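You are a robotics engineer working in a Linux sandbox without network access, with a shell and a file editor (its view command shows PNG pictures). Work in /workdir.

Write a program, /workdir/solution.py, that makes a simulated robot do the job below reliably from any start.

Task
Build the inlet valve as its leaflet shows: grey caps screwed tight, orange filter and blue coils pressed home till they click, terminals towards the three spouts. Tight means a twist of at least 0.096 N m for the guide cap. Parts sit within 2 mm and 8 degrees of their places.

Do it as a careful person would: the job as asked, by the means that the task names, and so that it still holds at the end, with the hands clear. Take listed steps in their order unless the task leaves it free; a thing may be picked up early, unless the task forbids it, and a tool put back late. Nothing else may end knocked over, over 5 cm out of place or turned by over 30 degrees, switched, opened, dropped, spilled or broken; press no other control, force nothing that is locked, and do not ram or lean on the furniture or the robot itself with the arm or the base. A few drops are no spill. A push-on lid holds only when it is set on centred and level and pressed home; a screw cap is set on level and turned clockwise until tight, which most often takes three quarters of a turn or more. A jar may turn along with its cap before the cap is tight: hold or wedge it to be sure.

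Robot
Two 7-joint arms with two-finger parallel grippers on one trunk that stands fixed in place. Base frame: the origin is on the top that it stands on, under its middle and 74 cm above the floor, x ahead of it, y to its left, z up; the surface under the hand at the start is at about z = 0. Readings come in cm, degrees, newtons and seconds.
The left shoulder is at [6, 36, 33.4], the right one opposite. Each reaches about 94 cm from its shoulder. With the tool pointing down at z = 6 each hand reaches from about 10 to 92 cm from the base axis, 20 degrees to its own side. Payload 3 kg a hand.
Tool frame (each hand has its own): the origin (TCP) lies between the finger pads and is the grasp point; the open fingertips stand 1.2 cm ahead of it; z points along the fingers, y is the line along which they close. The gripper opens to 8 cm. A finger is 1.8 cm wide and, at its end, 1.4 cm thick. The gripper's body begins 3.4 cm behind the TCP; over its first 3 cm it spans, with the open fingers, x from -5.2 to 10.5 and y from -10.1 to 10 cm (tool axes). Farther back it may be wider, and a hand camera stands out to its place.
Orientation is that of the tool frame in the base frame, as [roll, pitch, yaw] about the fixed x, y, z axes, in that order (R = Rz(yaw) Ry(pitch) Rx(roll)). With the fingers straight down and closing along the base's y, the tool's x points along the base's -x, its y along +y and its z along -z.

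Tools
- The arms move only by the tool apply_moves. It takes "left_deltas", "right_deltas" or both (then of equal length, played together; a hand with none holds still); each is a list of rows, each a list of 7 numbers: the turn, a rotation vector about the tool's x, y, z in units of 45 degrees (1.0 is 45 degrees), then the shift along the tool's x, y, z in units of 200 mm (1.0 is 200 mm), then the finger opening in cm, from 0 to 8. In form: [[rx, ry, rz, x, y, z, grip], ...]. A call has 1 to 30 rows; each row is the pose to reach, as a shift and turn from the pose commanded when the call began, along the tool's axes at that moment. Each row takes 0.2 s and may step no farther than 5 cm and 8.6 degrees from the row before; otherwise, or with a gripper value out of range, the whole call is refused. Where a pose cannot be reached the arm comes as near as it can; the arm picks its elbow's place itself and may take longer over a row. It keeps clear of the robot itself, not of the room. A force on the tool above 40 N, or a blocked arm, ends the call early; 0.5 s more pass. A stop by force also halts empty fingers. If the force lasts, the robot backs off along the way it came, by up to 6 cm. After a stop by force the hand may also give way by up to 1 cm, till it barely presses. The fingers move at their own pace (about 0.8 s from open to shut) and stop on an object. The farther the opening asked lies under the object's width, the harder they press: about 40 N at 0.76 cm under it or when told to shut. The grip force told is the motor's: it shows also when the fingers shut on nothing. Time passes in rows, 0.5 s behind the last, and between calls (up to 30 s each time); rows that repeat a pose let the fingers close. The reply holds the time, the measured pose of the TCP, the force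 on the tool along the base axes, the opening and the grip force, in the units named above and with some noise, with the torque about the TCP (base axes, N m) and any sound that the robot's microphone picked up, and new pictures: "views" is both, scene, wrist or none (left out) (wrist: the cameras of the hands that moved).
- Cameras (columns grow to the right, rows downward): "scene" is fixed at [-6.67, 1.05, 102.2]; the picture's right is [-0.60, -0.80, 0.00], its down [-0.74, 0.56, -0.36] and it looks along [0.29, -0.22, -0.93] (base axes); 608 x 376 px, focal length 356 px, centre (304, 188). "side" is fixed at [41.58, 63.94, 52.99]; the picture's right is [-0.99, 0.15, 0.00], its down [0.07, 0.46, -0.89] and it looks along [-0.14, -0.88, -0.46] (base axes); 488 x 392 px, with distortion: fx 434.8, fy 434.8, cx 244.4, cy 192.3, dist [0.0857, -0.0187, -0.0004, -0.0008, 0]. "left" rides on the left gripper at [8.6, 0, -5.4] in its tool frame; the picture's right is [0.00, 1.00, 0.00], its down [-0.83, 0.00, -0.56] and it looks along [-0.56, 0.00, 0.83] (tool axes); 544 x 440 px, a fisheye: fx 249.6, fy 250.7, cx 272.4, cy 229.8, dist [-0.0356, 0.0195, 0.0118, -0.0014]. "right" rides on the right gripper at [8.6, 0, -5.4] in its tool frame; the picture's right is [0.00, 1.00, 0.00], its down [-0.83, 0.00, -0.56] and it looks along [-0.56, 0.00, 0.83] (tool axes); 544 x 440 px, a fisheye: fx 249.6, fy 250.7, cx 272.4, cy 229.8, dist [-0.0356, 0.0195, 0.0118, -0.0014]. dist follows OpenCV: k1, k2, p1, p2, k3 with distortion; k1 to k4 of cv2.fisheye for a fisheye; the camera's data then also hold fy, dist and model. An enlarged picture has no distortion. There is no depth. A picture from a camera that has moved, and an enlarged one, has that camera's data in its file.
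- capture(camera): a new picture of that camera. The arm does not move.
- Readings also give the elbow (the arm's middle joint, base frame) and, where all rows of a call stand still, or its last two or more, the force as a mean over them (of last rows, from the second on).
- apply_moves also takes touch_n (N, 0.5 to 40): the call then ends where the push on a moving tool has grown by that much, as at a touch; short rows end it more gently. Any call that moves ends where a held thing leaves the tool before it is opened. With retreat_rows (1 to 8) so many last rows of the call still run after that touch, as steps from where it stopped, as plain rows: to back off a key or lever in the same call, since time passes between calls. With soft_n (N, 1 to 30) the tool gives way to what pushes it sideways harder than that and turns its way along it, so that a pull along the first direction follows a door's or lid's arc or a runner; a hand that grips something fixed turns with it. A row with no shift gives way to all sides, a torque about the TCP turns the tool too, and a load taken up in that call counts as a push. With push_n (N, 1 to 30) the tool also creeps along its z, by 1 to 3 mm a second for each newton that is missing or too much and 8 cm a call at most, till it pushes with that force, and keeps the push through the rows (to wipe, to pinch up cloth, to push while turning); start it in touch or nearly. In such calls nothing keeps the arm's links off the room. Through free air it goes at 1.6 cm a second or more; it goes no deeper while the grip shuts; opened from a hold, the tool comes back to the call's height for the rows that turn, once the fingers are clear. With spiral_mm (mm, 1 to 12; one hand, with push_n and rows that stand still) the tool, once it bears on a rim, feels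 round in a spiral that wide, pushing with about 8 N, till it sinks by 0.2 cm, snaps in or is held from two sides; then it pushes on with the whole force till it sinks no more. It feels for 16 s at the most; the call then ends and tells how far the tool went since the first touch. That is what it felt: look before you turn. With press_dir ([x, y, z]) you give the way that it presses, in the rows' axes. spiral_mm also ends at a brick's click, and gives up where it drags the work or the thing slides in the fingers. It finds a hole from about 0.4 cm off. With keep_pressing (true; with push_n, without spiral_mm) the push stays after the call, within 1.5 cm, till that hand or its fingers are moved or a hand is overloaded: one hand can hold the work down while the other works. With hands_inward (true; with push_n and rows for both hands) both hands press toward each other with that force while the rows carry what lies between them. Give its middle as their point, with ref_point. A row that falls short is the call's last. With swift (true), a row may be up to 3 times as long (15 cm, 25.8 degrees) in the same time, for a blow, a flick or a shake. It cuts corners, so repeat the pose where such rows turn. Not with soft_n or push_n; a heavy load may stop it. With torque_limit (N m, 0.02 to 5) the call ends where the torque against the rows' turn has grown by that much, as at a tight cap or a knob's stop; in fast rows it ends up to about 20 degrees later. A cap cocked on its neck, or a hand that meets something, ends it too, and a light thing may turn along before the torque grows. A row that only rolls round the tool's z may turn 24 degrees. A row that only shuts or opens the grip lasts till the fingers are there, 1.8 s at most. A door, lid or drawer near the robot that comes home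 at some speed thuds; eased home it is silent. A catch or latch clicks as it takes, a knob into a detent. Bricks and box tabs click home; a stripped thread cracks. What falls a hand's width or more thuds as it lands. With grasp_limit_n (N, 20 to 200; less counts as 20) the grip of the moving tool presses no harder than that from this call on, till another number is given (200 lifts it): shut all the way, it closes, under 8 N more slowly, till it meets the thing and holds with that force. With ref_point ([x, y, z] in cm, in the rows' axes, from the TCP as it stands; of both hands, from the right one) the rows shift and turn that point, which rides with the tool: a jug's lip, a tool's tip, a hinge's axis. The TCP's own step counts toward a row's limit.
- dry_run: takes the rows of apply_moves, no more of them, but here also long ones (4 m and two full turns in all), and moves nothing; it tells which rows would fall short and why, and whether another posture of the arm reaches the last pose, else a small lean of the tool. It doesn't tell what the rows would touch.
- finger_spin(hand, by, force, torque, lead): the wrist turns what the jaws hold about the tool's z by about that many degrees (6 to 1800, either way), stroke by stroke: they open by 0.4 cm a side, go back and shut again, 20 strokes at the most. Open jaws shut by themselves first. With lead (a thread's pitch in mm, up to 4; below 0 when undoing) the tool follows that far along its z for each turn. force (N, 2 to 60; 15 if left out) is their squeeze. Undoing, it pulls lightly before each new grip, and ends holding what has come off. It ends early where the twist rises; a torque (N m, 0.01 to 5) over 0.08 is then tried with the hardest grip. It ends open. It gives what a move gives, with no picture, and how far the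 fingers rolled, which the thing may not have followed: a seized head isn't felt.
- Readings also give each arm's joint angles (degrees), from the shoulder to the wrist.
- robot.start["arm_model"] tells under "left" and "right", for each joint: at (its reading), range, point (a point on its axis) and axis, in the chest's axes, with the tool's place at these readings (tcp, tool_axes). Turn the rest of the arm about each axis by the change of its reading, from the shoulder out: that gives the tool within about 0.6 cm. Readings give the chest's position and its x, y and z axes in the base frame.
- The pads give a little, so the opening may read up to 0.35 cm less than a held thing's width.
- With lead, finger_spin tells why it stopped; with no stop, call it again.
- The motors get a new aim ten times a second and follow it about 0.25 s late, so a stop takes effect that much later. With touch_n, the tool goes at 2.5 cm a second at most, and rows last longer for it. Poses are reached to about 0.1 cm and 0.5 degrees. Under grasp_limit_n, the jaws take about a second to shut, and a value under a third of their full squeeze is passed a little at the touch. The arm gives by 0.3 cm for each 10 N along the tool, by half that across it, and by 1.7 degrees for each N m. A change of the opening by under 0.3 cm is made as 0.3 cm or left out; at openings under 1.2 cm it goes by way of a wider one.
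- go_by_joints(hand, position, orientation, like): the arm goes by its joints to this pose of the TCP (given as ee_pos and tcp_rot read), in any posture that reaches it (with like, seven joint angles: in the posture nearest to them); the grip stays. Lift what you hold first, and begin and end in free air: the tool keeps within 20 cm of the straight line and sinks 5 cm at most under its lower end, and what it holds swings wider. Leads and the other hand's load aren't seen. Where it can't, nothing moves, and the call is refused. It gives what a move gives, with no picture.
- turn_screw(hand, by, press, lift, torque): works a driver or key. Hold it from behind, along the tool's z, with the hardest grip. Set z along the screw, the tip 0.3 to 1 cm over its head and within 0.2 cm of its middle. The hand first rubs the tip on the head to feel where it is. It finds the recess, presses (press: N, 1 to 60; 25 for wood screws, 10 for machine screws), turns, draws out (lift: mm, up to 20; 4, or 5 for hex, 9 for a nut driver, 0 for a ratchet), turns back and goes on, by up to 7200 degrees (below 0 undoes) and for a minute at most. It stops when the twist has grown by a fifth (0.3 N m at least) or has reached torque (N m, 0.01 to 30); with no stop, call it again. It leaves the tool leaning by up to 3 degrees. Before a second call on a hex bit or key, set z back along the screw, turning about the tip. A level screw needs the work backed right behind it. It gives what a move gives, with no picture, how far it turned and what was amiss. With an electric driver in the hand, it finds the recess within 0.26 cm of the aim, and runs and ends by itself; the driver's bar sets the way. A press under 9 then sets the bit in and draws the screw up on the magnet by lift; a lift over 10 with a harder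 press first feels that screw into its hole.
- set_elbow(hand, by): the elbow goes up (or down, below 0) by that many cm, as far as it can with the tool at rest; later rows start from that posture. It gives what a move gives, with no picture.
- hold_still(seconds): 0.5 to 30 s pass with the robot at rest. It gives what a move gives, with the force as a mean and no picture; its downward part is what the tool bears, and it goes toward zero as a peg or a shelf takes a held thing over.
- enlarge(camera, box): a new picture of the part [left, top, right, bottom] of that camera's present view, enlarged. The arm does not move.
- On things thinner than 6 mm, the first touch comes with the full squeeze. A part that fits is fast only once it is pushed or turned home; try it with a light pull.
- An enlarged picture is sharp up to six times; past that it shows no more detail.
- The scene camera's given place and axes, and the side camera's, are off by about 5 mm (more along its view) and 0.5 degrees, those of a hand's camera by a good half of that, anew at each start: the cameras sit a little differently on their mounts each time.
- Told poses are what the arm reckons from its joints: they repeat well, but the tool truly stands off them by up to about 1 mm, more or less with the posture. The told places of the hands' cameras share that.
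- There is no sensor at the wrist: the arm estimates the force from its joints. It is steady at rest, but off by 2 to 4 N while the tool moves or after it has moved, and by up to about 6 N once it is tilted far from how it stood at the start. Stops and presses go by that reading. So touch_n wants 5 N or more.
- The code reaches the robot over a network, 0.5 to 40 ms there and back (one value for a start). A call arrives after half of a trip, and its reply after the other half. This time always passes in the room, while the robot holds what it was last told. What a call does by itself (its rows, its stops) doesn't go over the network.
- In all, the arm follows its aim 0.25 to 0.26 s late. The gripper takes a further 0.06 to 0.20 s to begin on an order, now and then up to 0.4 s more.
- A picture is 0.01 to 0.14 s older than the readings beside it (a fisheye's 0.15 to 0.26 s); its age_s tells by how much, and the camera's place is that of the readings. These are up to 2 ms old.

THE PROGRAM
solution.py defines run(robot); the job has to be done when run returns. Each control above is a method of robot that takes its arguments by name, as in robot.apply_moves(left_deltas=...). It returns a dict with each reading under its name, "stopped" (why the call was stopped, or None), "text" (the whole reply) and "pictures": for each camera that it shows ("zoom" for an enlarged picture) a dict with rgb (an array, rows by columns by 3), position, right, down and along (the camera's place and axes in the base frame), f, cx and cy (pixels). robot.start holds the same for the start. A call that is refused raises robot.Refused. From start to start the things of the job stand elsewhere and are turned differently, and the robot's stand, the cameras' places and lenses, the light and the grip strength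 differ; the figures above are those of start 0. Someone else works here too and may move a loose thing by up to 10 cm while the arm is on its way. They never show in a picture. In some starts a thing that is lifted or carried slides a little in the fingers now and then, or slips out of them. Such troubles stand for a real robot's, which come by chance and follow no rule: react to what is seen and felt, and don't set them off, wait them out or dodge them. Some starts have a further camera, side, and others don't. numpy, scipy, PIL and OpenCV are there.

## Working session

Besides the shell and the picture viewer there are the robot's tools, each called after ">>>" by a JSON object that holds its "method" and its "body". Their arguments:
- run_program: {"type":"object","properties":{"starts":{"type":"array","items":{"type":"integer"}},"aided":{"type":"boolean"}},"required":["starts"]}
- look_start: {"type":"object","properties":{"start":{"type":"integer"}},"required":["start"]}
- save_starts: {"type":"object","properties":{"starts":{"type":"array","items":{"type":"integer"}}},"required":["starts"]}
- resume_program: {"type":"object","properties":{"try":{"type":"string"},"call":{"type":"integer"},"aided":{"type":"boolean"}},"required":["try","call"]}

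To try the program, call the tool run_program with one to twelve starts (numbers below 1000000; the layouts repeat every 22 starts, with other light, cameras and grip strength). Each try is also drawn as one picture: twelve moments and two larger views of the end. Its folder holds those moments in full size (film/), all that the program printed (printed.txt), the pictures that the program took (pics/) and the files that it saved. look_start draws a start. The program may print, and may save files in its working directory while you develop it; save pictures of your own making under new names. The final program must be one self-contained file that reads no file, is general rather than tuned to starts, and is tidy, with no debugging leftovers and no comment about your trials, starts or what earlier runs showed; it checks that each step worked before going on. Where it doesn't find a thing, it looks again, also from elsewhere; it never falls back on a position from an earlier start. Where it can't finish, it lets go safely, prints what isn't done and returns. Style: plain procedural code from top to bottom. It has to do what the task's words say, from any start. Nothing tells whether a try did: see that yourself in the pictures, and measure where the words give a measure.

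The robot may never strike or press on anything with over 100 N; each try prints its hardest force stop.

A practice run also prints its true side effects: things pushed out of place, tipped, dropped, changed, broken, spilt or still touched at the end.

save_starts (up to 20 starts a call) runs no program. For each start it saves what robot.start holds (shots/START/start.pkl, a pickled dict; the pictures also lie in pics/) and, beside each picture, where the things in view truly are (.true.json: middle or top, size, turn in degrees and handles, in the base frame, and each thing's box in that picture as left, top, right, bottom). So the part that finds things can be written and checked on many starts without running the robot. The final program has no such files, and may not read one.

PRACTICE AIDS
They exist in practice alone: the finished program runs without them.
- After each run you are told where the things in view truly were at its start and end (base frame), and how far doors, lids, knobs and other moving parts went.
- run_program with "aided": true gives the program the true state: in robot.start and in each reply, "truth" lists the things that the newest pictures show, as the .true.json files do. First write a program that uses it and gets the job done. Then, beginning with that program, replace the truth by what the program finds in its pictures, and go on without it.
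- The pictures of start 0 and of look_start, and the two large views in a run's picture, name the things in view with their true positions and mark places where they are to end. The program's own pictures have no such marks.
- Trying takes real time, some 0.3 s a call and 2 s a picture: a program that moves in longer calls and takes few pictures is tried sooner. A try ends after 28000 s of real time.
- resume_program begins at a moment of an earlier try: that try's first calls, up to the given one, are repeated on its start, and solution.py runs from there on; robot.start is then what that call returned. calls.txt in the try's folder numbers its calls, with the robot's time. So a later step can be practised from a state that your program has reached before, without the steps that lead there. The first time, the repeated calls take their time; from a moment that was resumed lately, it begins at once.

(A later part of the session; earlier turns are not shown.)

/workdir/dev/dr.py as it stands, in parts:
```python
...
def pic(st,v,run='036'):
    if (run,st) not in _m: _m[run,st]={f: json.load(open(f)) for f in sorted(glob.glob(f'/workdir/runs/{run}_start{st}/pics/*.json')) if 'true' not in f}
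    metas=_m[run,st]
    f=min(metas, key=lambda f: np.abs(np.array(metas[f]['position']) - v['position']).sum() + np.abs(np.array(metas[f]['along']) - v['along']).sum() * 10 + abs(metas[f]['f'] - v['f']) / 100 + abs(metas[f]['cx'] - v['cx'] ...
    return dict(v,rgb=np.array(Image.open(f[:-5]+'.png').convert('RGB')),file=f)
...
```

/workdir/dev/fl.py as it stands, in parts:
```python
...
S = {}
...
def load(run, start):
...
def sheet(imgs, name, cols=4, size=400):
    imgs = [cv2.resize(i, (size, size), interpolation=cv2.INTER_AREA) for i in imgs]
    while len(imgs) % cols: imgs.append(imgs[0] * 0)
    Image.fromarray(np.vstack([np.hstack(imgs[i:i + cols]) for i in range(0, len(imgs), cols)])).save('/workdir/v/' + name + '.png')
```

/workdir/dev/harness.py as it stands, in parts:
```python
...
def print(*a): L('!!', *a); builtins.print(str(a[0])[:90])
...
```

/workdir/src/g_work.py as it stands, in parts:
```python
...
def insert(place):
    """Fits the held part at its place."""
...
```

```bash
cd /workdir; cat src/d_vision.py
```

```text
# ---------------------------------------------------------------- colours and edges

def tints(view):
    """For each pixel its brightness, how green and how warm it is, all as logarithms."""
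    red, green, blue = np.moveaxis(np.log(cv2.GaussianBlur(view["rgb"].astype(np.float32), (0, 0), 1.2) + 4), -1, 0)
    return green, green - (red + blue) / 2, (red - blue) / 2


def learn_bench_tint(view):
    """Takes the green of the bench from a wide view, with the grey gripper at its lower edge for comparison."""
    bright, green, warm = tints(view)
    rows, columns = bright.shape
    gripper = np.s_[rows - 25:rows - 5, columns // 2 - 50:columns // 2 + 50]
    chosen = (green > np.median(green[gripper]) + 0.05) & (np.abs(warm - np.median(warm[gripper])) < 0.2) & (bright > 3.4)
    bench_tint[view["hand"]] = np.median(green[chosen]), np.median(warm[chosen])


def above(values, limit, softness):
    return 0.5 + 0.5 * np.tanh((values - limit) / softness)


def colour_map(view, colour):
    """How much each pixel looks like a colour; PLAIN is anything but the bench."""
    if "colours" not in view:
        bright, green, warm = tints(view)
        warm = warm - bench_tint[view["hand"]][1]
        green = green - bench_tint[view["hand"]][0] - 0.1 * warm
        blue, reddish = above(-warm, 0.17, 0.05), above(warm, 0.26, 0.04)
        pale = (1 - blue) * (1 - reddish)
        top = pale * above(-np.abs(green - 0.02), -0.07, 0.02) * above(bright, 3.0, 0.2)
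        share = cv2.blur(top, (91, 91)) + 1e-3
        bright = bright - (cv2.blur(top * bright, (91, 91)) + 1e-3 * np.median(bright)) / share
        orange = reddish * above(-green, 0.14, 0.05)
        light = above(bright, 0.4, 0.15)
        maps = [1 - top, (pale - top) * (1 - light), (1 - top) * above(-bright, 0.35, 0.2),
                (pale - top) * above(bright, 0.15, 0.15), orange, blue, reddish - orange, top]
        view["colours"] = [(255 * layer).astype(np.uint8) for layer in maps]
    return view["colours"][colour] / np.float32(255)


def painted_over(mask, view, covered, line):
    """A picture's mask, set wherever it shows these things and in a line of some width around each."""
    for thing in covered:
        hull = cv2.convexHull(pixels(view, carry(thing["pose"], HULLS[thing["kind"]])).round().astype(np.int32))
        cv2.fillConvexPoly(mask, hull, 1)
        cv2.polylines(mask, [hull], True, 1, line)
    return mask


def changes_in(view, earlier):
    """A picture in which the fixtures and foreign things of an earlier one from the same place count as bench."""
    camera, (rows, columns) = camera_of(view), np.indices(view["rgb"].shape[:2])
    rays = np.dstack([columns - view["cx"], rows - view["cy"], np.full(rows.shape, view["f"])]) @ camera[:3, :3].T
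    places = pixels(earlier, camera[:3, 3] - rays * camera[2, 3] / rays[..., 2:])
    free = painted_over((colour_map(earlier, BENCH) > 0.5).astype(np.uint8), earlier, bench["laid out"], 15)
    before, free = sample(earlier["rgb"], places), sample(cv2.erode(free, np.ones((7, 7))), places) > 0
    covered, near = cv2.erode(before.max(-1), np.ones((7, 7))) > 0, np.ones((3, 3))
    new, old = (np.log(cv2.GaussianBlur(rgb.astype(np.float32), (0, 0), 1) + 12) for rgb in (view["rgb"], before))
    new -= cv2.medianBlur(np.clip(128 + 100 * (new - old) * covered[..., None], 0, 255).astype(np.uint8), 101) / 100 - 1.28
    change = covered * above(norm(new - np.clip(new, cv2.erode(old, near), cv2.dilate(old, near)), axis=-1), 0.18, 0.08)
    maps = [change * np.maximum(colour_map(view, colour), 0.3) for colour in range(BENCH)] + [1 - change]
    return dict(view, colours=[(255 * np.where(free, colour_map(view, colour), layer)).astype(np.uint8)
                               for colour, layer in enumerate(maps)])


def slopes(view, scale, blur):
    """The picture's gradients across and down, for brightness and tint."""
    small = cv2.resize(view["rgb"].astype(np.float32), None, fx=scale, fy=scale, interpolation=cv2.INTER_AREA)
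    logs = np.log(cv2.GaussianBlur(small, (0, 0), blur) + 12)
    mean = logs.mean(-1, keepdims=True)
    mixed = mean + 2.5 * (logs - mean)
    return cv2.Sobel(mixed, -1, 1, 0, scale=1 / 8), cv2.Sobel(mixed, -1, 0, 1, scale=1 / 8)


def edge_maps(view, scale):
    """How plainly an edge passes near each pixel, for eight directions."""
    across, down = slopes(view, scale, 0.6)
    xx, xy, yy = dot(across, across), dot(across, down), dot(down, down)
    total = xx + yy + 2 * np.median(xx + yy) + 0.04 ** 2
    maps = [np.maximum((xx - yy) * np.cos(a) + 2 * xy * np.sin(a), 0) / total for a in np.arange(8) * np.pi / 4]
    return np.stack([cv2.GaussianBlur(layer.astype(np.float32) ** 2, (0, 0), 0.7) for layer in maps])


# ---------------------------------------------------------------- what a thing looks like

def hidden(points, eye, solids):
    """Which points the solids hide from the eye."""
    ways, gone = unit(eye - points), np.full(len(points), 0.04)
    covered, open_rays = np.zeros(len(points), bool), np.arange(len(points))
    for least_step in np.linspace(0.04, 0.35, 36):
        if not len(open_rays):
            break
        gaps = distances(solids, points[open_rays] + gone[open_rays, None] * ways[open_rays]).min(-1)
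        covered[open_rays] = gaps < -0.012
        gone[open_rays] += np.maximum(gaps, least_step)
        open_rays = open_rays[(gaps >= -0.012) & (gone[open_rays] < 12)]
    return covered


def outline(kind, eye, spacing):
    """The points and directions of the edges that are seen of a thing from a place in its own frame."""
    solids = SHAPES[kind][SHAPES[kind][:, 8] != ROUGH]
    rows = [edges_of(solids, spacing)]
    for x, y, hx, hy, radius, _, foot, top, _ in solids:
        away = np.hypot(eye[0] - x, eye[1] - y)
        if 0 < radius < away:
            for a in np.arctan2(eye[1] - y, eye[0] - x) + np.array([-1, 1]) * np.arccos(radius / away):
                c, s = np.cos(a), np.sin(a)
                rows.append([(x + radius * c + hx * np.sign(c), y + radius * s + hy * np.sign(s), z, 0, 0, 1)
                             for z in spread(foot, top, spacing)])
    rows = np.vstack(rows)
    rows = rows[np.abs(dot(rows[:, 3:], unit(eye - rows[:, :3]))) < 0.93]
    rows = rows[~hidden(rows[:, :3], eye, SHAPES[kind])]
    return rows[:, :3], rows[:, 3:]


@lru_cache(maxsize=1000)
def template(kind, eye):
    """A thing as seen from a place: its outline, and points of its faces and around it with their colours."""
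    eye, size = np.array(eye), RADII[kind]
    toward = unit(MIDDLES[kind] - eye)
    side = unit(np.cross(toward, (0.3, 0.5, 0.81)))
    grid = np.linspace(-1.3 * size, 1.3 * size, 22)
    plane = (MIDDLES[kind] + grid[:, None, None] * side + grid[:, None] * np.cross(toward, side)).reshape(-1, 3)
    ways = unit(plane - eye)
    points, nearest = plane - 1.3 * size * ways, np.full(len(plane), np.inf)
    for _ in range(20):
        gaps = distances(SHAPES[kind], points)
        nearest = np.minimum(nearest, gaps.min(1))
        points = points + ways * np.clip(gaps.min(1), 0, size)[:, None]
    face, ring = nearest < 0.03, (nearest > 0.08 * size) & (nearest < 0.3 * size)
    colours = np.concatenate([SHAPES[kind][gaps.argmin(1)[face], 8] % ROUGH, np.full(ring.sum(), BENCH)])
    weights = np.concatenate([np.full(face.sum(), 0.35 / face.sum()), np.full(ring.sum(), 0.25 / ring.sum())])
    return *outline(kind, eye, 0.12 * np.sqrt(size) + 0.02 * size), np.vstack([points[face], plane[ring]]), colours, weights


def attitudes_of(*rests):
    """For each tilt about y, roll about the thing's axis, range of yaw and handicap: the attitudes."""
    return [(turn(Z, yaw) @ turn(Y, tilt) @ turn(Z, roll), handicap)
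            for tilt, roll, yaws, handicap in rests for yaw in range(0, yaws, 10)]


RESTS = {"filter": attitudes_of((0, 0, 180, 0), (109, 0, 360, 0.05), (127, 90, 360, 0.05),
                                *[(79, roll, 360, 0.05) for roll in (0, 45, 90, 135)]),
         "diaphragm": attitudes_of((0, 0, 1, 0), (121, 0, 360, 0.05), (180, 0, 1, 0.05)),
         "plunger": attitudes_of((0, 0, 1, 0.05), (90, 0, 360, 0.05)),
         "cap": attitudes_of((0, 0, 1, 0), (110.5, 0, 360, 0), (95, 0, 360, 0.02)),
         "coil": attitudes_of((0, 0, 360, 0), (90, 90, 360, 0.05), (90, -90, 360, 0.05), (90, 180, 360, 0.05)),
         "rack": [(turn(Z, yaw), 0) for yaw in range(-90, 90, 5)],
         "valve": [(turn(Z, yaw), 0) for yaw in range(0, 360, 4)]}
PROPPED = attitudes_of(*[(tilt, 0, 360, 0.08) for tilt in (20, 40, 60, 75, 105, 135, 155)], (180, 0, 360, 0.08))


def normals_of(view, points, ways):
    """Where edge points show in a picture, and the directions across the edge there."""
    places = pixels(view, points)
    along = unit(pixels(view, points + 0.01 * ways) - places)
    return places, np.column_stack([along[:, 1], -along[:, 0]])


def matches(view, kind, place, radius, attitudes):
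    """For each attitude the score and pose of the best match for a thing on the bench near a place, the best first."""
    eye = camera_of(view)[:3, 3]
    place = np.array([place[0], place[1], HALVES[kind].min()])
    rate = (pixels(view, place + np.array([X, Y])) - pixels(view, place)).T
    zoom = np.sqrt(abs(np.linalg.det(rate)))
    scale = min(1.0, round(16 / np.sqrt(RADII[kind]) / zoom, 1) or 0.1)
    half = int(radius * zoom * scale) + 1
    colours = [cv2.resize(colour_map(view, colour), None, fx=scale, fy=scale, interpolation=cv2.INTER_AREA)
               for colour in range(ROUGH)]
    padded = np.pad(np.vstack([colours, edge_maps(view, scale)]), [(0, 0)] + [(2 * half + 1, 2 * half + 1)] * 2)
    windows = np.lib.stride_tricks.sliding_window_view(padded, (2 * half + 1, 2 * half + 1), axis=(1, 2))
    results = []
    for attitude, handicap in attitudes:
        frame = resting(kind, attitude, place)
        towards = unit(carry(inv(frame), eye) - MIDDLES[kind])
        seen_from = MIDDLES[kind] + unit(np.round(towards * min(7, 14 / RADII[kind]))) * 2 ** (round(2 * np.log2(norm(eye - place))) / 2)
        points, ways, faces, colours, weights = template(kind, tuple(seen_from))
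        places, normals = normals_of(view, carry(frame, points), ways @ frame[:3, :3].T)
        layers = np.concatenate([8 + np.round(np.arctan2(normals[:, 1], normals[:, 0]) * 8 / np.pi) % 8, colours])
        places = (np.vstack([places, pixels(view, carry(frame, faces))]) + 0.5) * scale + half + 1
        u, v = np.clip(places, 0, np.array(windows.shape[2:0:-1]) - 1).astype(int).T
        weights = np.concatenate([np.full(len(points), 0.6 / len(points)), weights]).astype(np.float32)
        scores = np.tensordot(weights, windows[layers.astype(int), v, u], 1) - handicap
        shift = (np.array(np.unravel_index(scores.argmax(), scores.shape))[::-1] - half) / scale
        results.append((scores.max(), pose((*np.linalg.solve(rate, shift), 0)) @ frame))
    return sorted(results, key=lambda result: -result[0])


def search(view, kind, place, radius):
    """The score and pose of the best match for a thing that rests on the bench within a radius of a place."""
    return matches(view, kind, place, radius, RESTS[kind])[0]


# ---------------------------------------------------------------- fitting a thing to its edges

def edge_offsets(view, places, normals, width):
    """How far along each normal the likeliest edge lies, and how much it is trusted."""
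    offsets = np.linspace(-2.5, 2.5, 41) * width
    along = np.column_stack([-normals[:, 1], normals[:, 0]])
    probes = places[:, None] + offsets[:, None] * normals[:, None]
    found = sum(sample(view["slopes"], probes + step * along[:, None]) for step in (-2, 0, 2)) / 3
    across, down = found[..., :3], found[..., 3:]
    strength = norm(across * normals[:, None, :1] + down * normals[:, None, 1:], axis=-1)
    aslant = norm(across * along[:, None, :1] + down * along[:, None, 1:], axis=-1)
    before, here, after = strength[:, :-2], strength[:, 1:-1], strength[:, 2:]
    plain = (here > before) & (here >= after) & (here > 2 * aslant[:, 1:-1]) & (here > view["grain"])
    appeal = plain * np.sqrt(here) * np.exp(-0.5 * (offsets[1:-1] / width) ** 2)
    chosen = np.arange(len(places)), appeal.argmax(1)
    peak = 0.5 * (before - after)[chosen] / np.minimum((before - 2 * here + after)[chosen], -1e-9)
    trust = plain[chosen] * np.minimum(1, here[chosen] / (5 * view["grain"]))
    return offsets[1:-1][chosen[1]] + np.clip(peak, -1, 1) * width / 8, trust


def seen_edges(view, thing):
    """The edges of a thing that a picture shows, with the gripper and the things around it in the way."""
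    eye, kind = camera_of(view)[:3, 3], thing["kind"]
    points, ways = outline(kind, carry(inv(thing["pose"]), eye), 0.07 * np.sqrt(RADII[kind]))
    placed = carry(thing["pose"], points)
    places = pixels(view, placed)
    shown = ((places > 3) & (places < np.array(view["rgb"].shape[1::-1]) - 4)).all(1)
    covers = [(hand_solids(view["opening"])[:7], view["tool"])] + [
        (SHAPES[near["kind"]], near["pose"]) for near in things
        if near is not thing and norm(middle(near) - middle(thing)) < RADII[kind] + RADII[near["kind"]] + 2]
    for solids, frame in covers:
        shown[shown] = ~hidden(carry(inv(frame), placed[shown]), carry(inv(frame), eye), solids)
    return points[shown], ways[shown]


def small_change(values):
    return pose(values[:3]) @ turn(values[3:], 1)


def fit(views, thing, leeways, widths=(0.2, 0.12, 0.07, 0.04, 0.03), axes=np.eye(3), camera_leeways=(0,) * 6):
    """Moves a thing's pose onto its edges in the pictures and tells what share of them is then met.

    The leeways are how far it is likely to be off in shift and turn along the given axes. With camera
    leeways the mount of the camera is fitted too.
    """
    hand, pivot = views[0]["hand"], pose(middle(thing), axes)
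    local, first_mount = inv(pivot) @ thing["pose"], mount[hand]
    sizes = np.array([*leeways, *camera_leeways], float)
    steps = 0.01 * np.diag(sizes)[sizes > 0]
    values = np.zeros(len(sizes))
    views = [dict(view, slopes=np.dstack(slopes(view, 1, 1.2))) for view in views]
    views = [dict(view, grain=2 * np.median(norm(view["slopes"], axis=-1)) + 0.004) for view in views]

    def placed(trial):
        return pivot @ small_change(trial[:6]) @ local, first_mount @ small_change(trial[6:])

    for number, width in enumerate(widths):
        if number % 3 == 0:
            edges = [seen_edges(view, thing) for view in views]
        for _ in range(3):
            trials = [placed(values + step) for step in steps]
            rates, misses, trusts = [], [], []
            for view, (points, ways) in zip(views, edges):
                zoom = view["f"] / norm(pivot[:3, 3] - view["told"][:3, 3])
                band = max(width * zoom, 1.2)
                places, normals = normals_of(view, carry(thing["pose"], points), ways @ thing["pose"][:3, :3].T)
                offsets, trust = edge_offsets(view, places, normals, band)
                rates.append(np.transpose([dot(pixels(view, carry(frame, points), view["told"] @ lens) - places, normals)
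                                           for frame, lens in trials]) / (0.01 * band))
                misses.append(offsets / band)
                trusts.append(trust)
            rates, misses, trusts = map(np.concatenate, (rates, misses, trusts))
            weighted = rates.T * 0.3 * trusts / (1 + (misses / 0.7) ** 2)
            values = values + 100 * steps.T @ np.linalg.solve(weighted @ rates + np.eye(len(steps)),
                                                              weighted @ misses - values[sizes > 0] / sizes[sizes > 0])
            thing["pose"], mount[hand] = placed(values)
    return np.sum((trusts > 0) & (np.abs(misses) < 1.3)) / (len(misses) + 5)


def best_fit(view, thing, shifts, leeways, **options):
    """The share and the pose of the best of the fits that begin with the thing shifted so; the first is favoured."""
    first, results = thing["pose"], []
    for shift in shifts:
        thing["pose"] = pose(shift) @ first
        results.append((fit([view], thing, leeways, **options), thing["pose"]))
    thing["pose"] = first
    return max(results, key=lambda result: result[0] - 0.1 * norm(result[1][:3, 3] - first[:3, 3]))
```

```bash
cd /workdir; cat src/a_geometry.py | head -150; cat dev/dr.py; cat dev/fl.py | head -60; ls runs/038* | head -30
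```

```text
"""Builds the inlet valve: filter, diaphragms, plungers, guide caps, coils.

Lengths are in cm and angles in degrees. A pose is a 4 x 4 matrix in the base frame. A thing is a
dict with its kind and its pose; its own frame has the origin in the middle of its underside and z
along its axis. The program maps the bench with the hand cameras, finds each part, stands it up
where that is needed, carries it to the valve, feels it into place and looks at the result.
"""
import heapq
from functools import lru_cache
from itertools import islice, product, takewhile

import cv2
import numpy as np
from numpy.linalg import inv, norm
from scipy import ndimage
from scipy.sparse.csgraph import dijkstra
from scipy.spatial.distance import cdist
from scipy.spatial.transform import Rotation

# ---------------------------------------------------------------- the robot

HANDS = ("left", "right")
SHOULDER = {"left": np.array([6.0, 36.0, 33.4]), "right": np.array([6.0, -36.0, 33.4])}
MIRROR = {"left": -1.0, "right": 1.0}
LIMITS = np.array([[-164, 164], [-99, 99], [-164, 164], [6, 174], [-164, 164], [-33, 179], [-209, 119]], float)
LINK_OFFSET = (0, 0, 0, 8.25, -8.25, 0, 8.8)
LINK_LENGTH = (0, 0, 31.6, 0, 38.4, 0, 0)
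LINK_TWIST = (0, -1, 1, 1, -1, 1, 1)
TOOL_LENGTH = 20.7
CAMERA = np.array([8.6, 0.0, -5.4])  # in the tool frame
CAMERA_SLANT = 34.3  # of its view to the fingers
PARKED = np.array([0.0, -25.0, 0.0, 100.0, 0.0, 90.0, 0.0])

# Balls that cover an arm: link, centre in the link's frame, radius. The hand's come last.
ARM_BALLS = [
    (0, 0, -7, 0, 6), (0, 0, -3, 0, 6), (0, 0, 0, -11, 6), (0, 0, 0, -17, 6),
    (1, 0, 0, 3, 6), (1, 0, 0, 7, 7), (1, 0, -11, 0, 6), (1, 0, -17, 0, 6),
    (2, 0, 0, -5, 6), (2, 0, 0, -10, 6), (2, 8.25, 6, 0, 6), (2, 8.25, 2, 0, 6),
    (3, 0, 0, 2, 6), (3, 0, 0, 6, 6), (3, -8.25, 10, 0, 6), (3, -7, 5.5, 0, 6),
    (4, 0, 0, -22, 6), (4, 0, 5, -18, 5), (4, 0, 8, -13, 4), (4, 0, 9, -7, 4), (4, 0, 4.5, 0, 5.5),
    (4, 0, 8, 0, 5), (5, 0, 0, -0.5, 5.2), (5, 8.8, 3.5, 0, 4.8), (5, 8.8, -1.5, 0, 4.8),
    (6, 0, 0, -13.5, 4.7), (6, 0, 5.5, -12.5, 3.2), (6, 0, -5.5, -12.5, 3.2)]
HAND_BALLS = [(6, 0, y, z, 3.1) for y in (-7.5, -3.75, 0, 3.75, 7.5) for z in (-5.7, -8.2)] + [
    (6, -3.2, 0, -7.5, 2.8), (6, 8.9, 0, -6.5, 2.1), (6, 5, 0, -8.5, 1.5),
    (6, 0, -4.5, -1, 2.4), (6, 0, 4.5, -1, 2.4), (6, 0, 0, 1.1, 2.3)]
BALLS = np.array(ARM_BALLS + HAND_BALLS, float)
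BALL_LINK = BALLS[:, 0].astype(int)
OF_HAND = np.arange(len(BALLS)) >= len(ARM_BALLS)
BALL_PAIRS = np.array([(first, second) for first, second in product(range(len(BALLS)), repeat=2)
                       if BALL_LINK[second] - BALL_LINK[first] >= (3 if first == 5 else 4) or first < 19 and OF_HAND[second]]).T

# ---------------------------------------------------------------- shapes

# A solid is an upright prism: centre x, y, half sides x, y, corner radius, bore radius, foot, top, colour.
# A ROUGH one only stands for the room that something takes up: its edges are not looked for.
PLAIN, GREY, DARK, LIGHT, ORANGE, BLUE, WOOD, BENCH, ROUGH = range(9)


def drum(radius, foot, top, colour=PLAIN, bore=0.0, x=0.0, y=0.0):
    return x, y, 0, 0, radius, bore, foot, top, colour


def block(xs, ys, zs, colour=PLAIN, corner=0.0, bore=0.0):
    return (np.mean(xs), np.mean(ys), np.ptp(xs) / 2 - corner, np.ptp(ys) / 2 - corner, corner, bore,
            min(zs), max(zs), colour)


SEATS = (5.2, 0.0, -5.2)
INLET = 5.6
SHAPES = {kind: np.array(solids, float) for kind, solids in {
    "filter": [drum(0.95, 0, 1.3), drum(1.2, 1.3, 1.5, ORANGE),
               block((-0.75, 0.75), (-0.2, 0.2), (1.5, 2.8), ORANGE)],
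    "diaphragm": [drum(1.2, 0, 0.3, DARK), drum(0.6, 0.3, 1.3, LIGHT, bore=0.42)],
    "plunger": [drum(0.35, 0, 2.6), drum(0.235, 2.6, 3.2)],
    "cap": [drum(1.79, 0, 0.95, GREY, bore=1.5), drum(1.79, 0.95, 1.2, GREY), drum(1.1, 1.2, 1.8, GREY),
            drum(0.575, 1.8, 4.65, GREY)],
    "coil": [block((-0.75, 0.75), (-1.62, 1.62), (0, 2.8), LIGHT, bore=0.6),
             block((-1.4, 1.4), (-1.5, 1.5), (0.12, 2.68), BLUE, corner=0.3, bore=0.6),
             block((1.4, 1.9), (-1.1, 1.1), (1.2, 2.37), BLUE),
             block((1.9, 2.8), (0.23, 0.87), (1.76, 1.84)), block((1.9, 2.8), (-0.87, -0.23), (1.76, 1.84))],
    "rack": [block((-6, 6), (-1.6, 1.6), (0, 1.0), WOOD)],
    "valve": [block((-5.1, 7.93), (-10.82, 10.82), (0, 1.02), LIGHT),
              block((-0.72, 0.72), (-8, 8), (1, 2.51)), block((0, INLET - 1.1), (-0.72, 0.72), (1, 2.51)),
              drum(1.33, 1, 4.34, bore=1.0, x=INLET)]
    + [block((-1, 1), (8 * side, 10.6 * side), (1, 2.9), ROUGH) for side in (-1, 1)]
    + [solid for y in SEATS for solid in (
        drum(1.7, 1, 2.9, y=y), drum(1.43, 2.9, 3.58, bore=1.23, y=y), drum(0.36, 3.12, 3.13, DARK, y=y),
        block((-4.3, -1.5), (y - 0.55, y + 0.55), (1.3, 2.5), ROUGH))],
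    "stand": [block((-11, 7.5), (-4.5, 4.5), (0, 12), corner=2)]
    + [solid for y in (-36, 36) for solid in (
        drum(7.4, 0, 4, x=6, y=y), drum(0, 6.7, 14, x=6, y=y),
        block((-10, 5), (y - 9.8, y + 9.8), (0, 3), corner=1),
        block((-9, 5), (y - 7.5, y + 7.5), (3, 12), corner=3))],
}.items()}
STAND_MARGINS = np.array([2.0] + [1.0, 10.15, 1.0, 1.5] * 2)  # that the robot keeps from the solids of its stand
CAMERA_POLE = np.array([[0.0, 0.0, 10.0], [-20.0, 0.0, 85.0]])


def hand_solids(opening):
    """The gripper in its tool frame; the two fingertips come first."""
    half = opening / 2
    fingers = [block((-x, x), (side * (half + inner), side * (half + outer)), zs)
               for x, inner, outer, zs in ((0.88, 0, 1.45, (-0.55, 1.2)), (0.95, 0.75, 2.05, (-1.4, -0.55)),
                                           (1.05, 0.75, 2.65, (-3.4, -1.4))) for side in (-1, 1)]
    return np.array(fingers + [block((-2.6, 2.6), (-10.2, 10.2), (-10.3, -3.4), corner=1),
                               block((-5.2, -2.6), (-2.5, 2.5), (-10, -4.6)),
                               block((7.2, 9.7), (-1.3, 1.3), (-7.8, -5.2)),
                               block((9.7, 10.6), (-1.3, 1.3), (-7.8, -6.2)),
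                               block((2.6, 6.8), (-0.6, 0.6), (-10.3, -6))])


# ---------------------------------------------------------------- what is known at present

X, Y, Z = np.eye(3)
robot = None
now = {}  # the latest readings
asked = {}  # the opening asked of each hand
refused = {hand: [] for hand in HANDS}  # postures that the robot would not go to or on from
unfinished = []  # the goals that a hand has set out for without getting its work there done
given_up = set()  # the kinds of part of which one has been looked for in vain
heard = []  # the sounds that the microphone has picked up
held = {}  # the part that a hand holds, with its pose in the tool frame
lenses = {}  # a first picture of each hand's camera, for its data
mount = {}  # how far each hand's camera sits off its told place
bench_tint = {}  # the colour of the bench in each hand's camera
things = []  # the valve, the rack and the parts that lie about or are fitted
bench = {}  # the map: the walls, and whatever else stands on the bench
usable = []  # the hands whose cameras are calibrated; the first one builds the valve


class Trouble(Exception):
    """A step that did not work out and may be tried again."""


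# ---------------------------------------------------------------- geometry

def dot(a, b):
    return (a * b).sum(-1)


def unit(v):
    return v / (norm(v, axis=-1, keepdims=True) + 1e-12)


def angle_between(a, b):
    return np.degrees(np.arccos(np.clip(dot(unit(a), unit(b)), -1, 1)))


def heading(direction):
    return np.degrees(np.arctan2(direction[1], direction[0]))
import sys; sys.path.insert(0,'/workdir/dev')
from fl import *
STARTS=[0,3,4,8,11,12,14,15,18,19,20,21]
_m={}
def pic(st,v,run='036'):
    if (run,st) not in _m: _m[run,st]={f: json.load(open(f)) for f in sorted(glob.glob(f'/workdir/runs/{run}_start{st}/pics/*.json')) if 'true' not in f}
    metas=_m[run,st]
    f=min(metas, key=lambda f: np.abs(np.array(metas[f]['position']) - v['position']).sum() + np.abs(np.array(metas[f]['along']) - v['along']).sum() * 10 + abs(metas[f]['f'] - v['f']) / 100 + abs(metas[f]['cx'] - v['cx']) / 100+ abs(metas[f]['cy'] - v['cy']) / 100 + abs(int(os.path.basename(f)[:3])-v['n']*1.13)*1e-3)
    return dict(v,rgb=np.array(Image.open(f[:-5]+'.png').convert('RGB')),file=f)
def drops(st): return pickle.load(open(f'/workdir/runs/036_start{st}/drops.pkl','rb'))
def scans(st): return [pic(st,v) for v in pickle.load(open(f'/workdir/runs/036_start{st}/scans.pkl','rb'))]
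def setup(st,d):
    S['things'][:]=[dict(t) for t in d['things']]; S['mount'].update(d['mount']); S['bench_tint'].update(d['tint'])
    return [pic(st,v) for v in d['views']]
"""load fits of a run; S = namespace of the source"""
import pickle, glob, json, sys, os, numpy as np, cv2
from PIL import Image
S = {}
exec(compile(''.join(open(f).read() for f in sorted(glob.glob('/workdir/src/*.py'))), 'src', 'exec'), S)
np.set_printoptions(precision=2, suppress=True, linewidth=200)
def load(run, start):
    d = f'/workdir/runs/{run}_start{start}/'
    recs = pickle.load(open(d + 'fits.pkl', 'rb'))
    metas = {f: json.load(open(f)) for f in sorted(glob.glob(d + 'pics/*.json')) if 'true' not in f}
    def pic(v):
        best = min(metas, key=lambda f: np.abs(np.array(metas[f]['position']) - v['position']).sum() + np.abs(np.array(metas[f]['along']) - v['along']).sum() * 10 + abs(metas[f]['f'] - v['f']) / 100 + abs(metas[f]['cx'] - v['cx']) / 100+ abs(metas[f]['cy'] - v['cy']) / 100)
        return dict(v, rgb=np.array(Image.open(best[:-5] + '.png').convert('RGB')), file=best)
    def get(i):
        r = dict(recs[i]); r['views'] = [pic(v) for v in r['views']]
        S['things'][:] = [dict(t) for t in r['things']]; S['mount'].update(r['mount']); S['bench_tint'].update(r['tint'])
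        return r
    return recs, get
def draw(view, thing, colour=(0, 255, 0), img=None, scale=1):
    img = cv2.resize(view['rgb'], None, fx=scale, fy=scale) if img is None else img
    pts, _ = S['seen_edges'](view, thing)
    for u, v in S['pixels'](view, S['carry'](thing['pose'], pts)) * scale: cv2.circle(img, (int(round(u)), int(round(v))), 1, colour, -1)
    return img
def sheet(imgs, name, cols=4, size=400):
    imgs = [cv2.resize(i, (size, size), interpolation=cv2.INTER_AREA) for i in imgs]
    while len(imgs) % cols: imgs.append(imgs[0] * 0)
    Image.fromarray(np.vstack([np.hstack(imgs[i:i + cols]) for i in range(0, len(imgs), cols)])).save('/workdir/v/' + name + '.png')
runs/038_start0:
calls.txt
exams.pkl
film
film.png
fits.pkl
log.txt
pics
printed.txt
solution.py
states.pkl
stock.pkl
survey.pkl

runs/038_start11:
calls.txt
exams.pkl
film
film.png
fits.pkl
log.txt
pics
printed.txt
solution.py
states.pkl
stock.pkl
survey.pkl

runs/038_start12:
calls.txt
```

```bash
cd /workdir; cat dev/maps.py; cat dev/harness.py; cat mk.sh; cat ev3.sh ev2.sh lg.sh rs.sh
```

```text
"""rebuild dev/stock{n}.pkl maps from the runs' pictures; draws old and new heights"""
import sys; sys.path.insert(0,'/workdir/dev')
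from dr import *
ims=[]
for n in map(int,sys.argv[1:]):
    run='038' if n in STARTS else '035'
    a,b=pickle.load(open(f'/workdir/runs/{run}_start{n}/stock.pkl','rb')); S['things'][:]=a; S['mount'].update(b['mount']); S['bench_tint'].update(b['tint'])
    for h in S['HANDS']: S['now'][h+'_joint angles']=S['PARKED']
    W=[pic(n,v,run) for v in b['views']]; S['clear_map'](); S['draw_map'](W); B=S['bench']
    H=(B['distance']<0).sum(-1); old=b['heights']
    ry=S['all_of']('rack')[0]['pose'][1,3]
    print(n,'old wall',b['side wall'],'new',round(B['side edge'],1),round(B['side wall'],1),'rack',round(ry,1),'cells higher',(H>old).sum())
    b.update({k:B[k] for k in ('heights','bare','side edge','side wall')}); pickle.dump((a,b),open(f'/workdir/dev/stock{n}.pkl','wb'))
    for h in (old,H):
        im=cv2.resize(cv2.applyColorMap((h*9).astype(np.uint8),cv2.COLORMAP_JET)[::-1,::-1,::-1].copy(),None,fx=3,fy=3,interpolation=0); ims.append(im[50:,:])
Image.fromarray(np.vstack([np.hstack(ims[i:i+2]) for i in range(0,min(len(ims),8),2)])).save('/workdir/v/a.png')


# ================================================================ dev harness
import pickle, time, re, traceback, builtins
np.set_printoptions(precision=2, suppress=True, linewidth=200)
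_log = open('log.txt', 'w'); _views = []; _calls = [0]; _t0 = time.time()
_KIND = {'valve diaphragm': 'diaphragm', 'valve plunger': 'plunger', 'guide cap': 'cap', 'valve coil': 'coil', 'inlet filter': 'filter'}
def L(*a): builtins.print(*a, file=_log, flush=True)
def print(*a): L('!!', *a); builtins.print(str(a[0])[:90])
def _truth(kind, at):
    c = [t for t in now.get('truth') or [] if _KIND.get(t['name']) == kind]
    if not c: return ''
    t = min(c, key=lambda t: norm(np.array(t['centre']) - at)); return f"TRUE {t['centre']} tilt {t['tilt']} yaw {t['yaw']}"
_command = command
def command(name, **k):
    _calls[0] += 1
    try: r = _command(name, **k)
    except Trouble as e: L(f'  #{_calls[0]} REFUSED', str(e)[:250], np.round(k.get('like', []))); raise
    h = k.get('hand') or k.get('camera') or next((h for h in HANDS if h + '_deltas' in k), None)
    if name in ('apply_moves', 'go_by_joints', 'finger_spin'):
        o = {a: b for a, b in k.items() if not a.endswith('deltas') and a not in ('hand', 'position', 'orientation', 'like')}
        extra = [l.split('; the commanded')[0].replace('the force on the tool changed by as much as was asked', 'TOUCH') for l in r['text'].split('\n') if l.strip() and not re.match(r'(left_|right_|time|chest|stops so far|about the tool|Picture|picture|left joints|right joints)', l)]
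        d = f"dq {np.abs(joints_of(h) - k['like']).max():.0f}" if 'like' in k else f"n{len(k[h + '_deltas'])}" if name == 'apply_moves' else ''
        L(f"  #{_calls[0]} {r['time_s']:.0f}s {name[:2]} {h[0]} {d} {o or ''} {tool(h)[:3, 3]} q{joints_of(h).round().astype(int)} F{r[h + '_force']} op {r[h + '_opening']} {r[h + '_gripper_force']}", *[e[:330] for e in extra])
    return r
_view_of = view_of
def view_of(p, hand):
    v = _view_of(p, hand); v['n'] = _calls[0]; return v
def _slim(v): return {k: x for k, x in v.items() if k in ('position','right','down','along','f','fy','cx','cy','dist','model','hand','told','tool','opening','n','aim','posture')}
_fit = fit
def fit(views, thing, leeways, **k):
    import sys; who = sys._getframe(2).f_code.co_name; p0 = thing['pose'].copy(); m0 = middle(thing)
    if who in ('best_fit', 'examine'): return _fit(views, thing, leeways, **k)
    rec = dict(who=who, views=[_slim(v) for v in views], kind=thing['kind'], start=p0, things=[dict(t) for t in things if t is not thing], mount=dict(mount), tint=dict(bench_tint), truth=now.get('truth'), leeways=leeways, k=k)
    s = _fit(views, thing, leeways, **k); rec.update(end=thing['pose'].copy(), share=s); _views.append(rec)
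    A = k.get('axes', np.eye(3))
    L(f" fit[{len(_views) - 1}] {who} {thing['kind']} share {s:.2f} at {middle(thing)} tilt {tilt_of(thing):.1f} moved {(middle(thing) - m0) @ A} {spin_of(thing['pose'] @ inv(p0)) @ A}", _truth(thing['kind'], middle(thing)) if who != 'find' else '')
    return s
_best_fit = best_fit
def best_fit(view, thing, shifts, leeways, **k):
    import sys; who = sys._getframe(1).f_code.co_name; p0 = thing['pose'].copy(); m0 = middle(thing)
    rec = dict(who=who, views=[_slim(view)], kind=thing['kind'], start=p0, things=[dict(t) for t in things if t is not thing], mount=dict(mount), tint=dict(bench_tint), truth=now.get('truth'), leeways=leeways, k=k, shifts=shifts)
    s, p = _best_fit(view, thing, shifts, leeways, **k); rec.update(end=p, share=s); _views.append(rec)
    A = k.get('axes', np.eye(3)); t = dict(thing, pose=p)
    L(f" fit[{len(_views) - 1}] {who} {thing['kind']} share {s:.2f} at {middle(t)} tilt {tilt_of(t):.1f} moved {(middle(t) - m0) @ A} {spin_of(p @ inv(p0)) @ A}", _truth(thing['kind'], middle(t)))
    return s, p
_search = search
def search(view, kind, place, radius):
    import sys; who = sys._getframe(2).f_code.co_name
    s, f = _search(view, kind, place, radius)
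    if who == 'look_at': L(f" search {who[:7]} {kind} {s:.2f} {carry(f, MIDDLES[kind])} off {norm((carry(f, MIDDLES[kind]) - place)[:2]):.2f} tilt {angle_between(f[:3, 2], Z):.0f}")
    return s, f
_take = take
def take(p):
    L(f"TAKE {p['kind']} {p['hand']} at {middle(p['part'])} hold {p['hold']} {p['manner'][1]} {p['manner'][3:]} lean {np.degrees(np.arcsin(-p['goal'][2, 0])):.0f} fits {p['fits']} cost {p['cost']:.1f} open {p['opening']:.1f} way {len(p['way'])} h{p['way'][-2][2, 3]:.0f} #{_calls[0]} real {time.time() - _t0:.0f}"); _take(p)
_plan_put_down = plan_put_down
def plan_put_down():
    a = _plan_put_down()
    if a: L(f"PUT {held['kind']} at {np.array(a['spot'])} lean {np.degrees(np.arcsin(-a['goal'][2, 0])):.0f} tilt {angle_between((a['goal'] @ held['inside'])[:3, 2], Z):.0f} cost {a['cost']:.1f} goal z {a['goal'][2, 3]:.2f} #{_calls[0]}")
    return a
_insert = insert
def insert(place): L('INSERT', place, f'#{_calls[0]}'); _insert(place)
_press_home = press_home
def press_home(hand, goal, *a):
    L(' goal', goal[:3, 3]); r = _press_home(hand, goal, *a); L(' LEFT', held['kind'], tool(hand)[:3, 3] - goal[:3, 3], r); return r
_choose_builder = choose_builder
def choose_builder():
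    _choose_builder(); bench['BUILT'] = 1; pickle.dump([{k: x for k, x in v.items() if k != 'colours'} for v in bench['survey']], open('survey.pkl', 'wb')); L('BUILDER', usable, {h: (mount[h][:3, 3], spin_of(mount[h])) for h in HANDS}, bench['side wall'], bench['far wall'], len(things), f'real {time.time() - _t0:.0f}')
    pickle.dump((things, dict({k: v for k, v in bench.items() if k not in ('views', 'distance', 'survey')}, real=1, usable=usable, views=[_slim(v) for v in bench['views']], mount=mount, tint=bench_tint)), open('stock.pkl', 'wb'))
_exams = []; _seen = []
_two_views = two_views
def two_views(*a):
    v = _two_views(*a); _seen[:] = v or []; return v
_examine = examine
def examine(kind, frames):
    _seen.clear(); t0 = time.process_time(); p = _examine(kind, frames)
    if p is None: L('EXAM none', carry(frames[0], MIDDLES[kind]), _truth(kind, frames[0][:3, 3])); return p
    _exams.append(dict(kind=kind, frames=frames, views=[_slim(v) for v in _seen], things=[dict(t) for t in things], mount=dict(mount), tint=dict(bench_tint), truth=now.get('truth'), result=dict(p)))
    L(f"EXAM[{len(_exams) - 1}] {kind} n{len(frames)} share {p['share']:.2f} at {middle(p)} tilt {tilt_of(p):.0f} {p.get('propped')}", _truth(kind, middle(p)), f'{time.process_time() - t0:.0f}s'); return p
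_likely_matches = likely_matches
def likely_matches(kind, views):
    m = _likely_matches(kind, views)
    if 'BUILT' in bench:
        _exams.append(dict(kind=kind, scan=[_slim(v) for v in views], things=[dict(t) for t in things], mount=dict(mount), tint=dict(bench_tint), truth=now.get('truth')))
        L(f"CAND[{len(_exams) - 1}] {kind} {len(m)}", *[f"{s:.2f}{carry(f, MIDDLES[kind])[:2].round(1)}" for s, f, v in m[:6]], [t['centre'] for t in now.get('truth') or [] if _KIND.get(t['name']) == kind and not any(norm(np.array(t['centre']) - middle(k)) < 0.9 for k in all_of(kind))])
    return m
_states = {}
_STATE = ('things', 'bench', 'mount', 'bench_tint', 'asked', 'held', 'usable', 'refused', 'fitting_costs', 'unfinished', 'given_up')
_next_step = next_step
def next_step(place):
    st = {k: globals()[k] for k in _STATE}; st['bench'] = {k: v for k, v in bench.items() if k not in ('views', 'distance', 'survey')}
    _states[_calls[0]] = pickle.dumps(st); L(f'STEP #{_calls[0]}'); _next_step(place)
import resource
_cpu = {}
def _timed(name):
    f = globals()[name]
    def g(*a, **k):
        t = time.process_time()
        try: return f(*a, **k)
        finally: _cpu[name] = _cpu.get(name, 0) + time.process_time() - t
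    globals()[name] = g
for _n in ('take_stock', 'plan_put_down', 'plan_fetch', 'plan_direct', 'plan_fitting', 'route', 'fit', 'search', 'draw_map', 'command'): _timed(_n)
RESUME = None
_run = run
def _resume(r):
    global robot
    robot = r; folder, call = RESUME
    states, lens = pickle.load(open(f'/workdir/runs/{folder}/states.pkl', 'rb'))
    for k, v in pickle.loads(states[call]).items(): globals()[k].extend(v) if isinstance(v, list) else globals()[k].update(v)
    lenses.update(lens); now.update(r.start, settled=False); _calls[0] = call; bench['views'] = []; bench['survey'] = pickle.load(open(f'/workdir/runs/{folder}/survey.pkl', 'rb')); pickle.dump(bench['survey'], open('survey.pkl', 'wb')); draw_map([])
    build(); clear_hands()
def run(r):
    try: _resume(r) if RESUME else _run(r)
    except Exception: L(traceback.format_exc()); builtins.print(traceback.format_exc()[-300:])
    pickle.dump((_states, lenses), open('states.pkl', 'wb')); pickle.dump(_views, open('fits.pkl', 'wb')); pickle.dump(_exams, open('exams.pkl', 'wb')); L(f"END {now['time_s']:.0f}s real {time.time() - _t0:.0f} cpu {time.process_time():.0f} rss {resource.getrusage(0).ru_maxrss >> 10}", {k: round(v) for k, v in _cpu.items()})
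#!/bin/sh
cd /workdir; cat src/*.py "$@" > solution.py; python -m pyflakes solution.py 2>/dev/null | grep -v "redefinition" | head; python -c "import ast;ast.parse(open('/workdir/solution.py').read())"
#!/bin/sh
cd /workdir; r=$1; shift; for s in "$@"; do echo == $s; ./ev2.sh $r $s 125 | grep -v -E "^INSERT|fits T| t0\.[0-9] TRUE|^CAND|^END|stopped: slip" | sed -E 's/ fits F//; s/ hold / h/; s/ share / /; s/ goal z.*#/ #/; s/ yaw / y/; s/ at \[/ [/; s/the fingers did not close on the/NOCLOSE/; s/is no longer where it was/GONE/; s/was stopped in row . \(.* hand\): the force on the tool changed.*/TOUCH/; s/ \(- - F\)//; s/ open [0-9.]+//' | awk '!/^EXAM/ || $4>0.5' | head -${N:-40}; done
#!/bin/sh
# ev2.sh run start [from-pattern] : troubles and recoveries only, compact
grep -E "^(TAKE|SLIP|EXAM|CAND|PUT|INSERT|!!|END| fit\[[0-9]+\] look_at )|Traceback|Error" /workdir/runs/$1_start$2/log.txt | sed -E 's/ +/ /g; s/\[ /[/g; s/ \]/]/g; s/\(0, 0\)/-/g; s/False/F/g; s/True/T/g; s/ moved.*TRUE/ TRUE/; s/ way [0-9] h[0-9]+//; s/diaphragm/dia/g; s/plunger/plu/g; s/look_at //; s/ real [0-9]+$//; s/([0-9]\.[0-9])[0-9]+\]/\1]/g; s/, / /g; s/tilt /t/g;s/the held thing left the tool.*/slip/' | grep -v -E "^CAND\[[0-9]+\] [a-z]+ 0 " | cut -c1-${3:-135}
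#!/bin/sh
# lg.sh run start from to : log lines between call numbers, without the survey's searches
awk -v a=$3 -v b=$4 '{ if (match($0, /^  #[0-9]+/)) n = substr($0, 4, RLENGTH - 3) + 0; if (n >= a && n <= b && $0 !~ /^ search find/) print }' /workdir/runs/$1_start$2/log.txt | sed -E 's/ +/ /g; s/\[ /[/g; s/ \]/]/g' | cut -c1-${5:-230}
#!/bin/sh
# rs.sh folder call : solution.py that resumes with the saved state
echo "RESUME = ('$1', $2)" > /tmp/resume.py; /workdir/mk.sh /workdir/dev/harness.py /tmp/resume.py
```

```bash
cd /workdir; cat > dev/tint19.py <<'E'
import sys; sys.path.insert(0,'/workdir/dev')
from dr import *
n=int(sys.argv[1]); run=sys.argv[2]
a,b=pickle.load(open(f'/workdir/runs/{run}_start{n}/stock.pkl','rb')); S['things'][:]=a; S['mount'].update(b['mount']); S['bench_tint'].update(b['tint'])
print(b['tint'])
W=[pic(n,v,run) for v in b['views']]
ims=[]
for w in W:
    print(w['hand'], np.round(w['position'],1))
    ims.append(w['rgb']); m=(S['colour_map'](w,S['BENCH'])*255).astype(np.uint8); ims.append(np.dstack([m]*3))
sheet(ims,'a',4,330)
E
python dev/tint19.py 19 038
```

```text
{'right': (np.float32(0.17422605), np.float32(-0.04038787)), 'left': (np.float32(0.1245327), np.float32(-0.03719163))}
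right [34.1 10.  42. ]
right [ 29.1 -14.   42. ]
right [ 34.2 -38.   42. ]
right [ 29.1 -40.9  42. ]
right [ 60.7 -43.   45.4]
right [ 62.8 -18.   45.4]
right [62.7 12.  45.4]
left [34.1 38.6 45.6]
```

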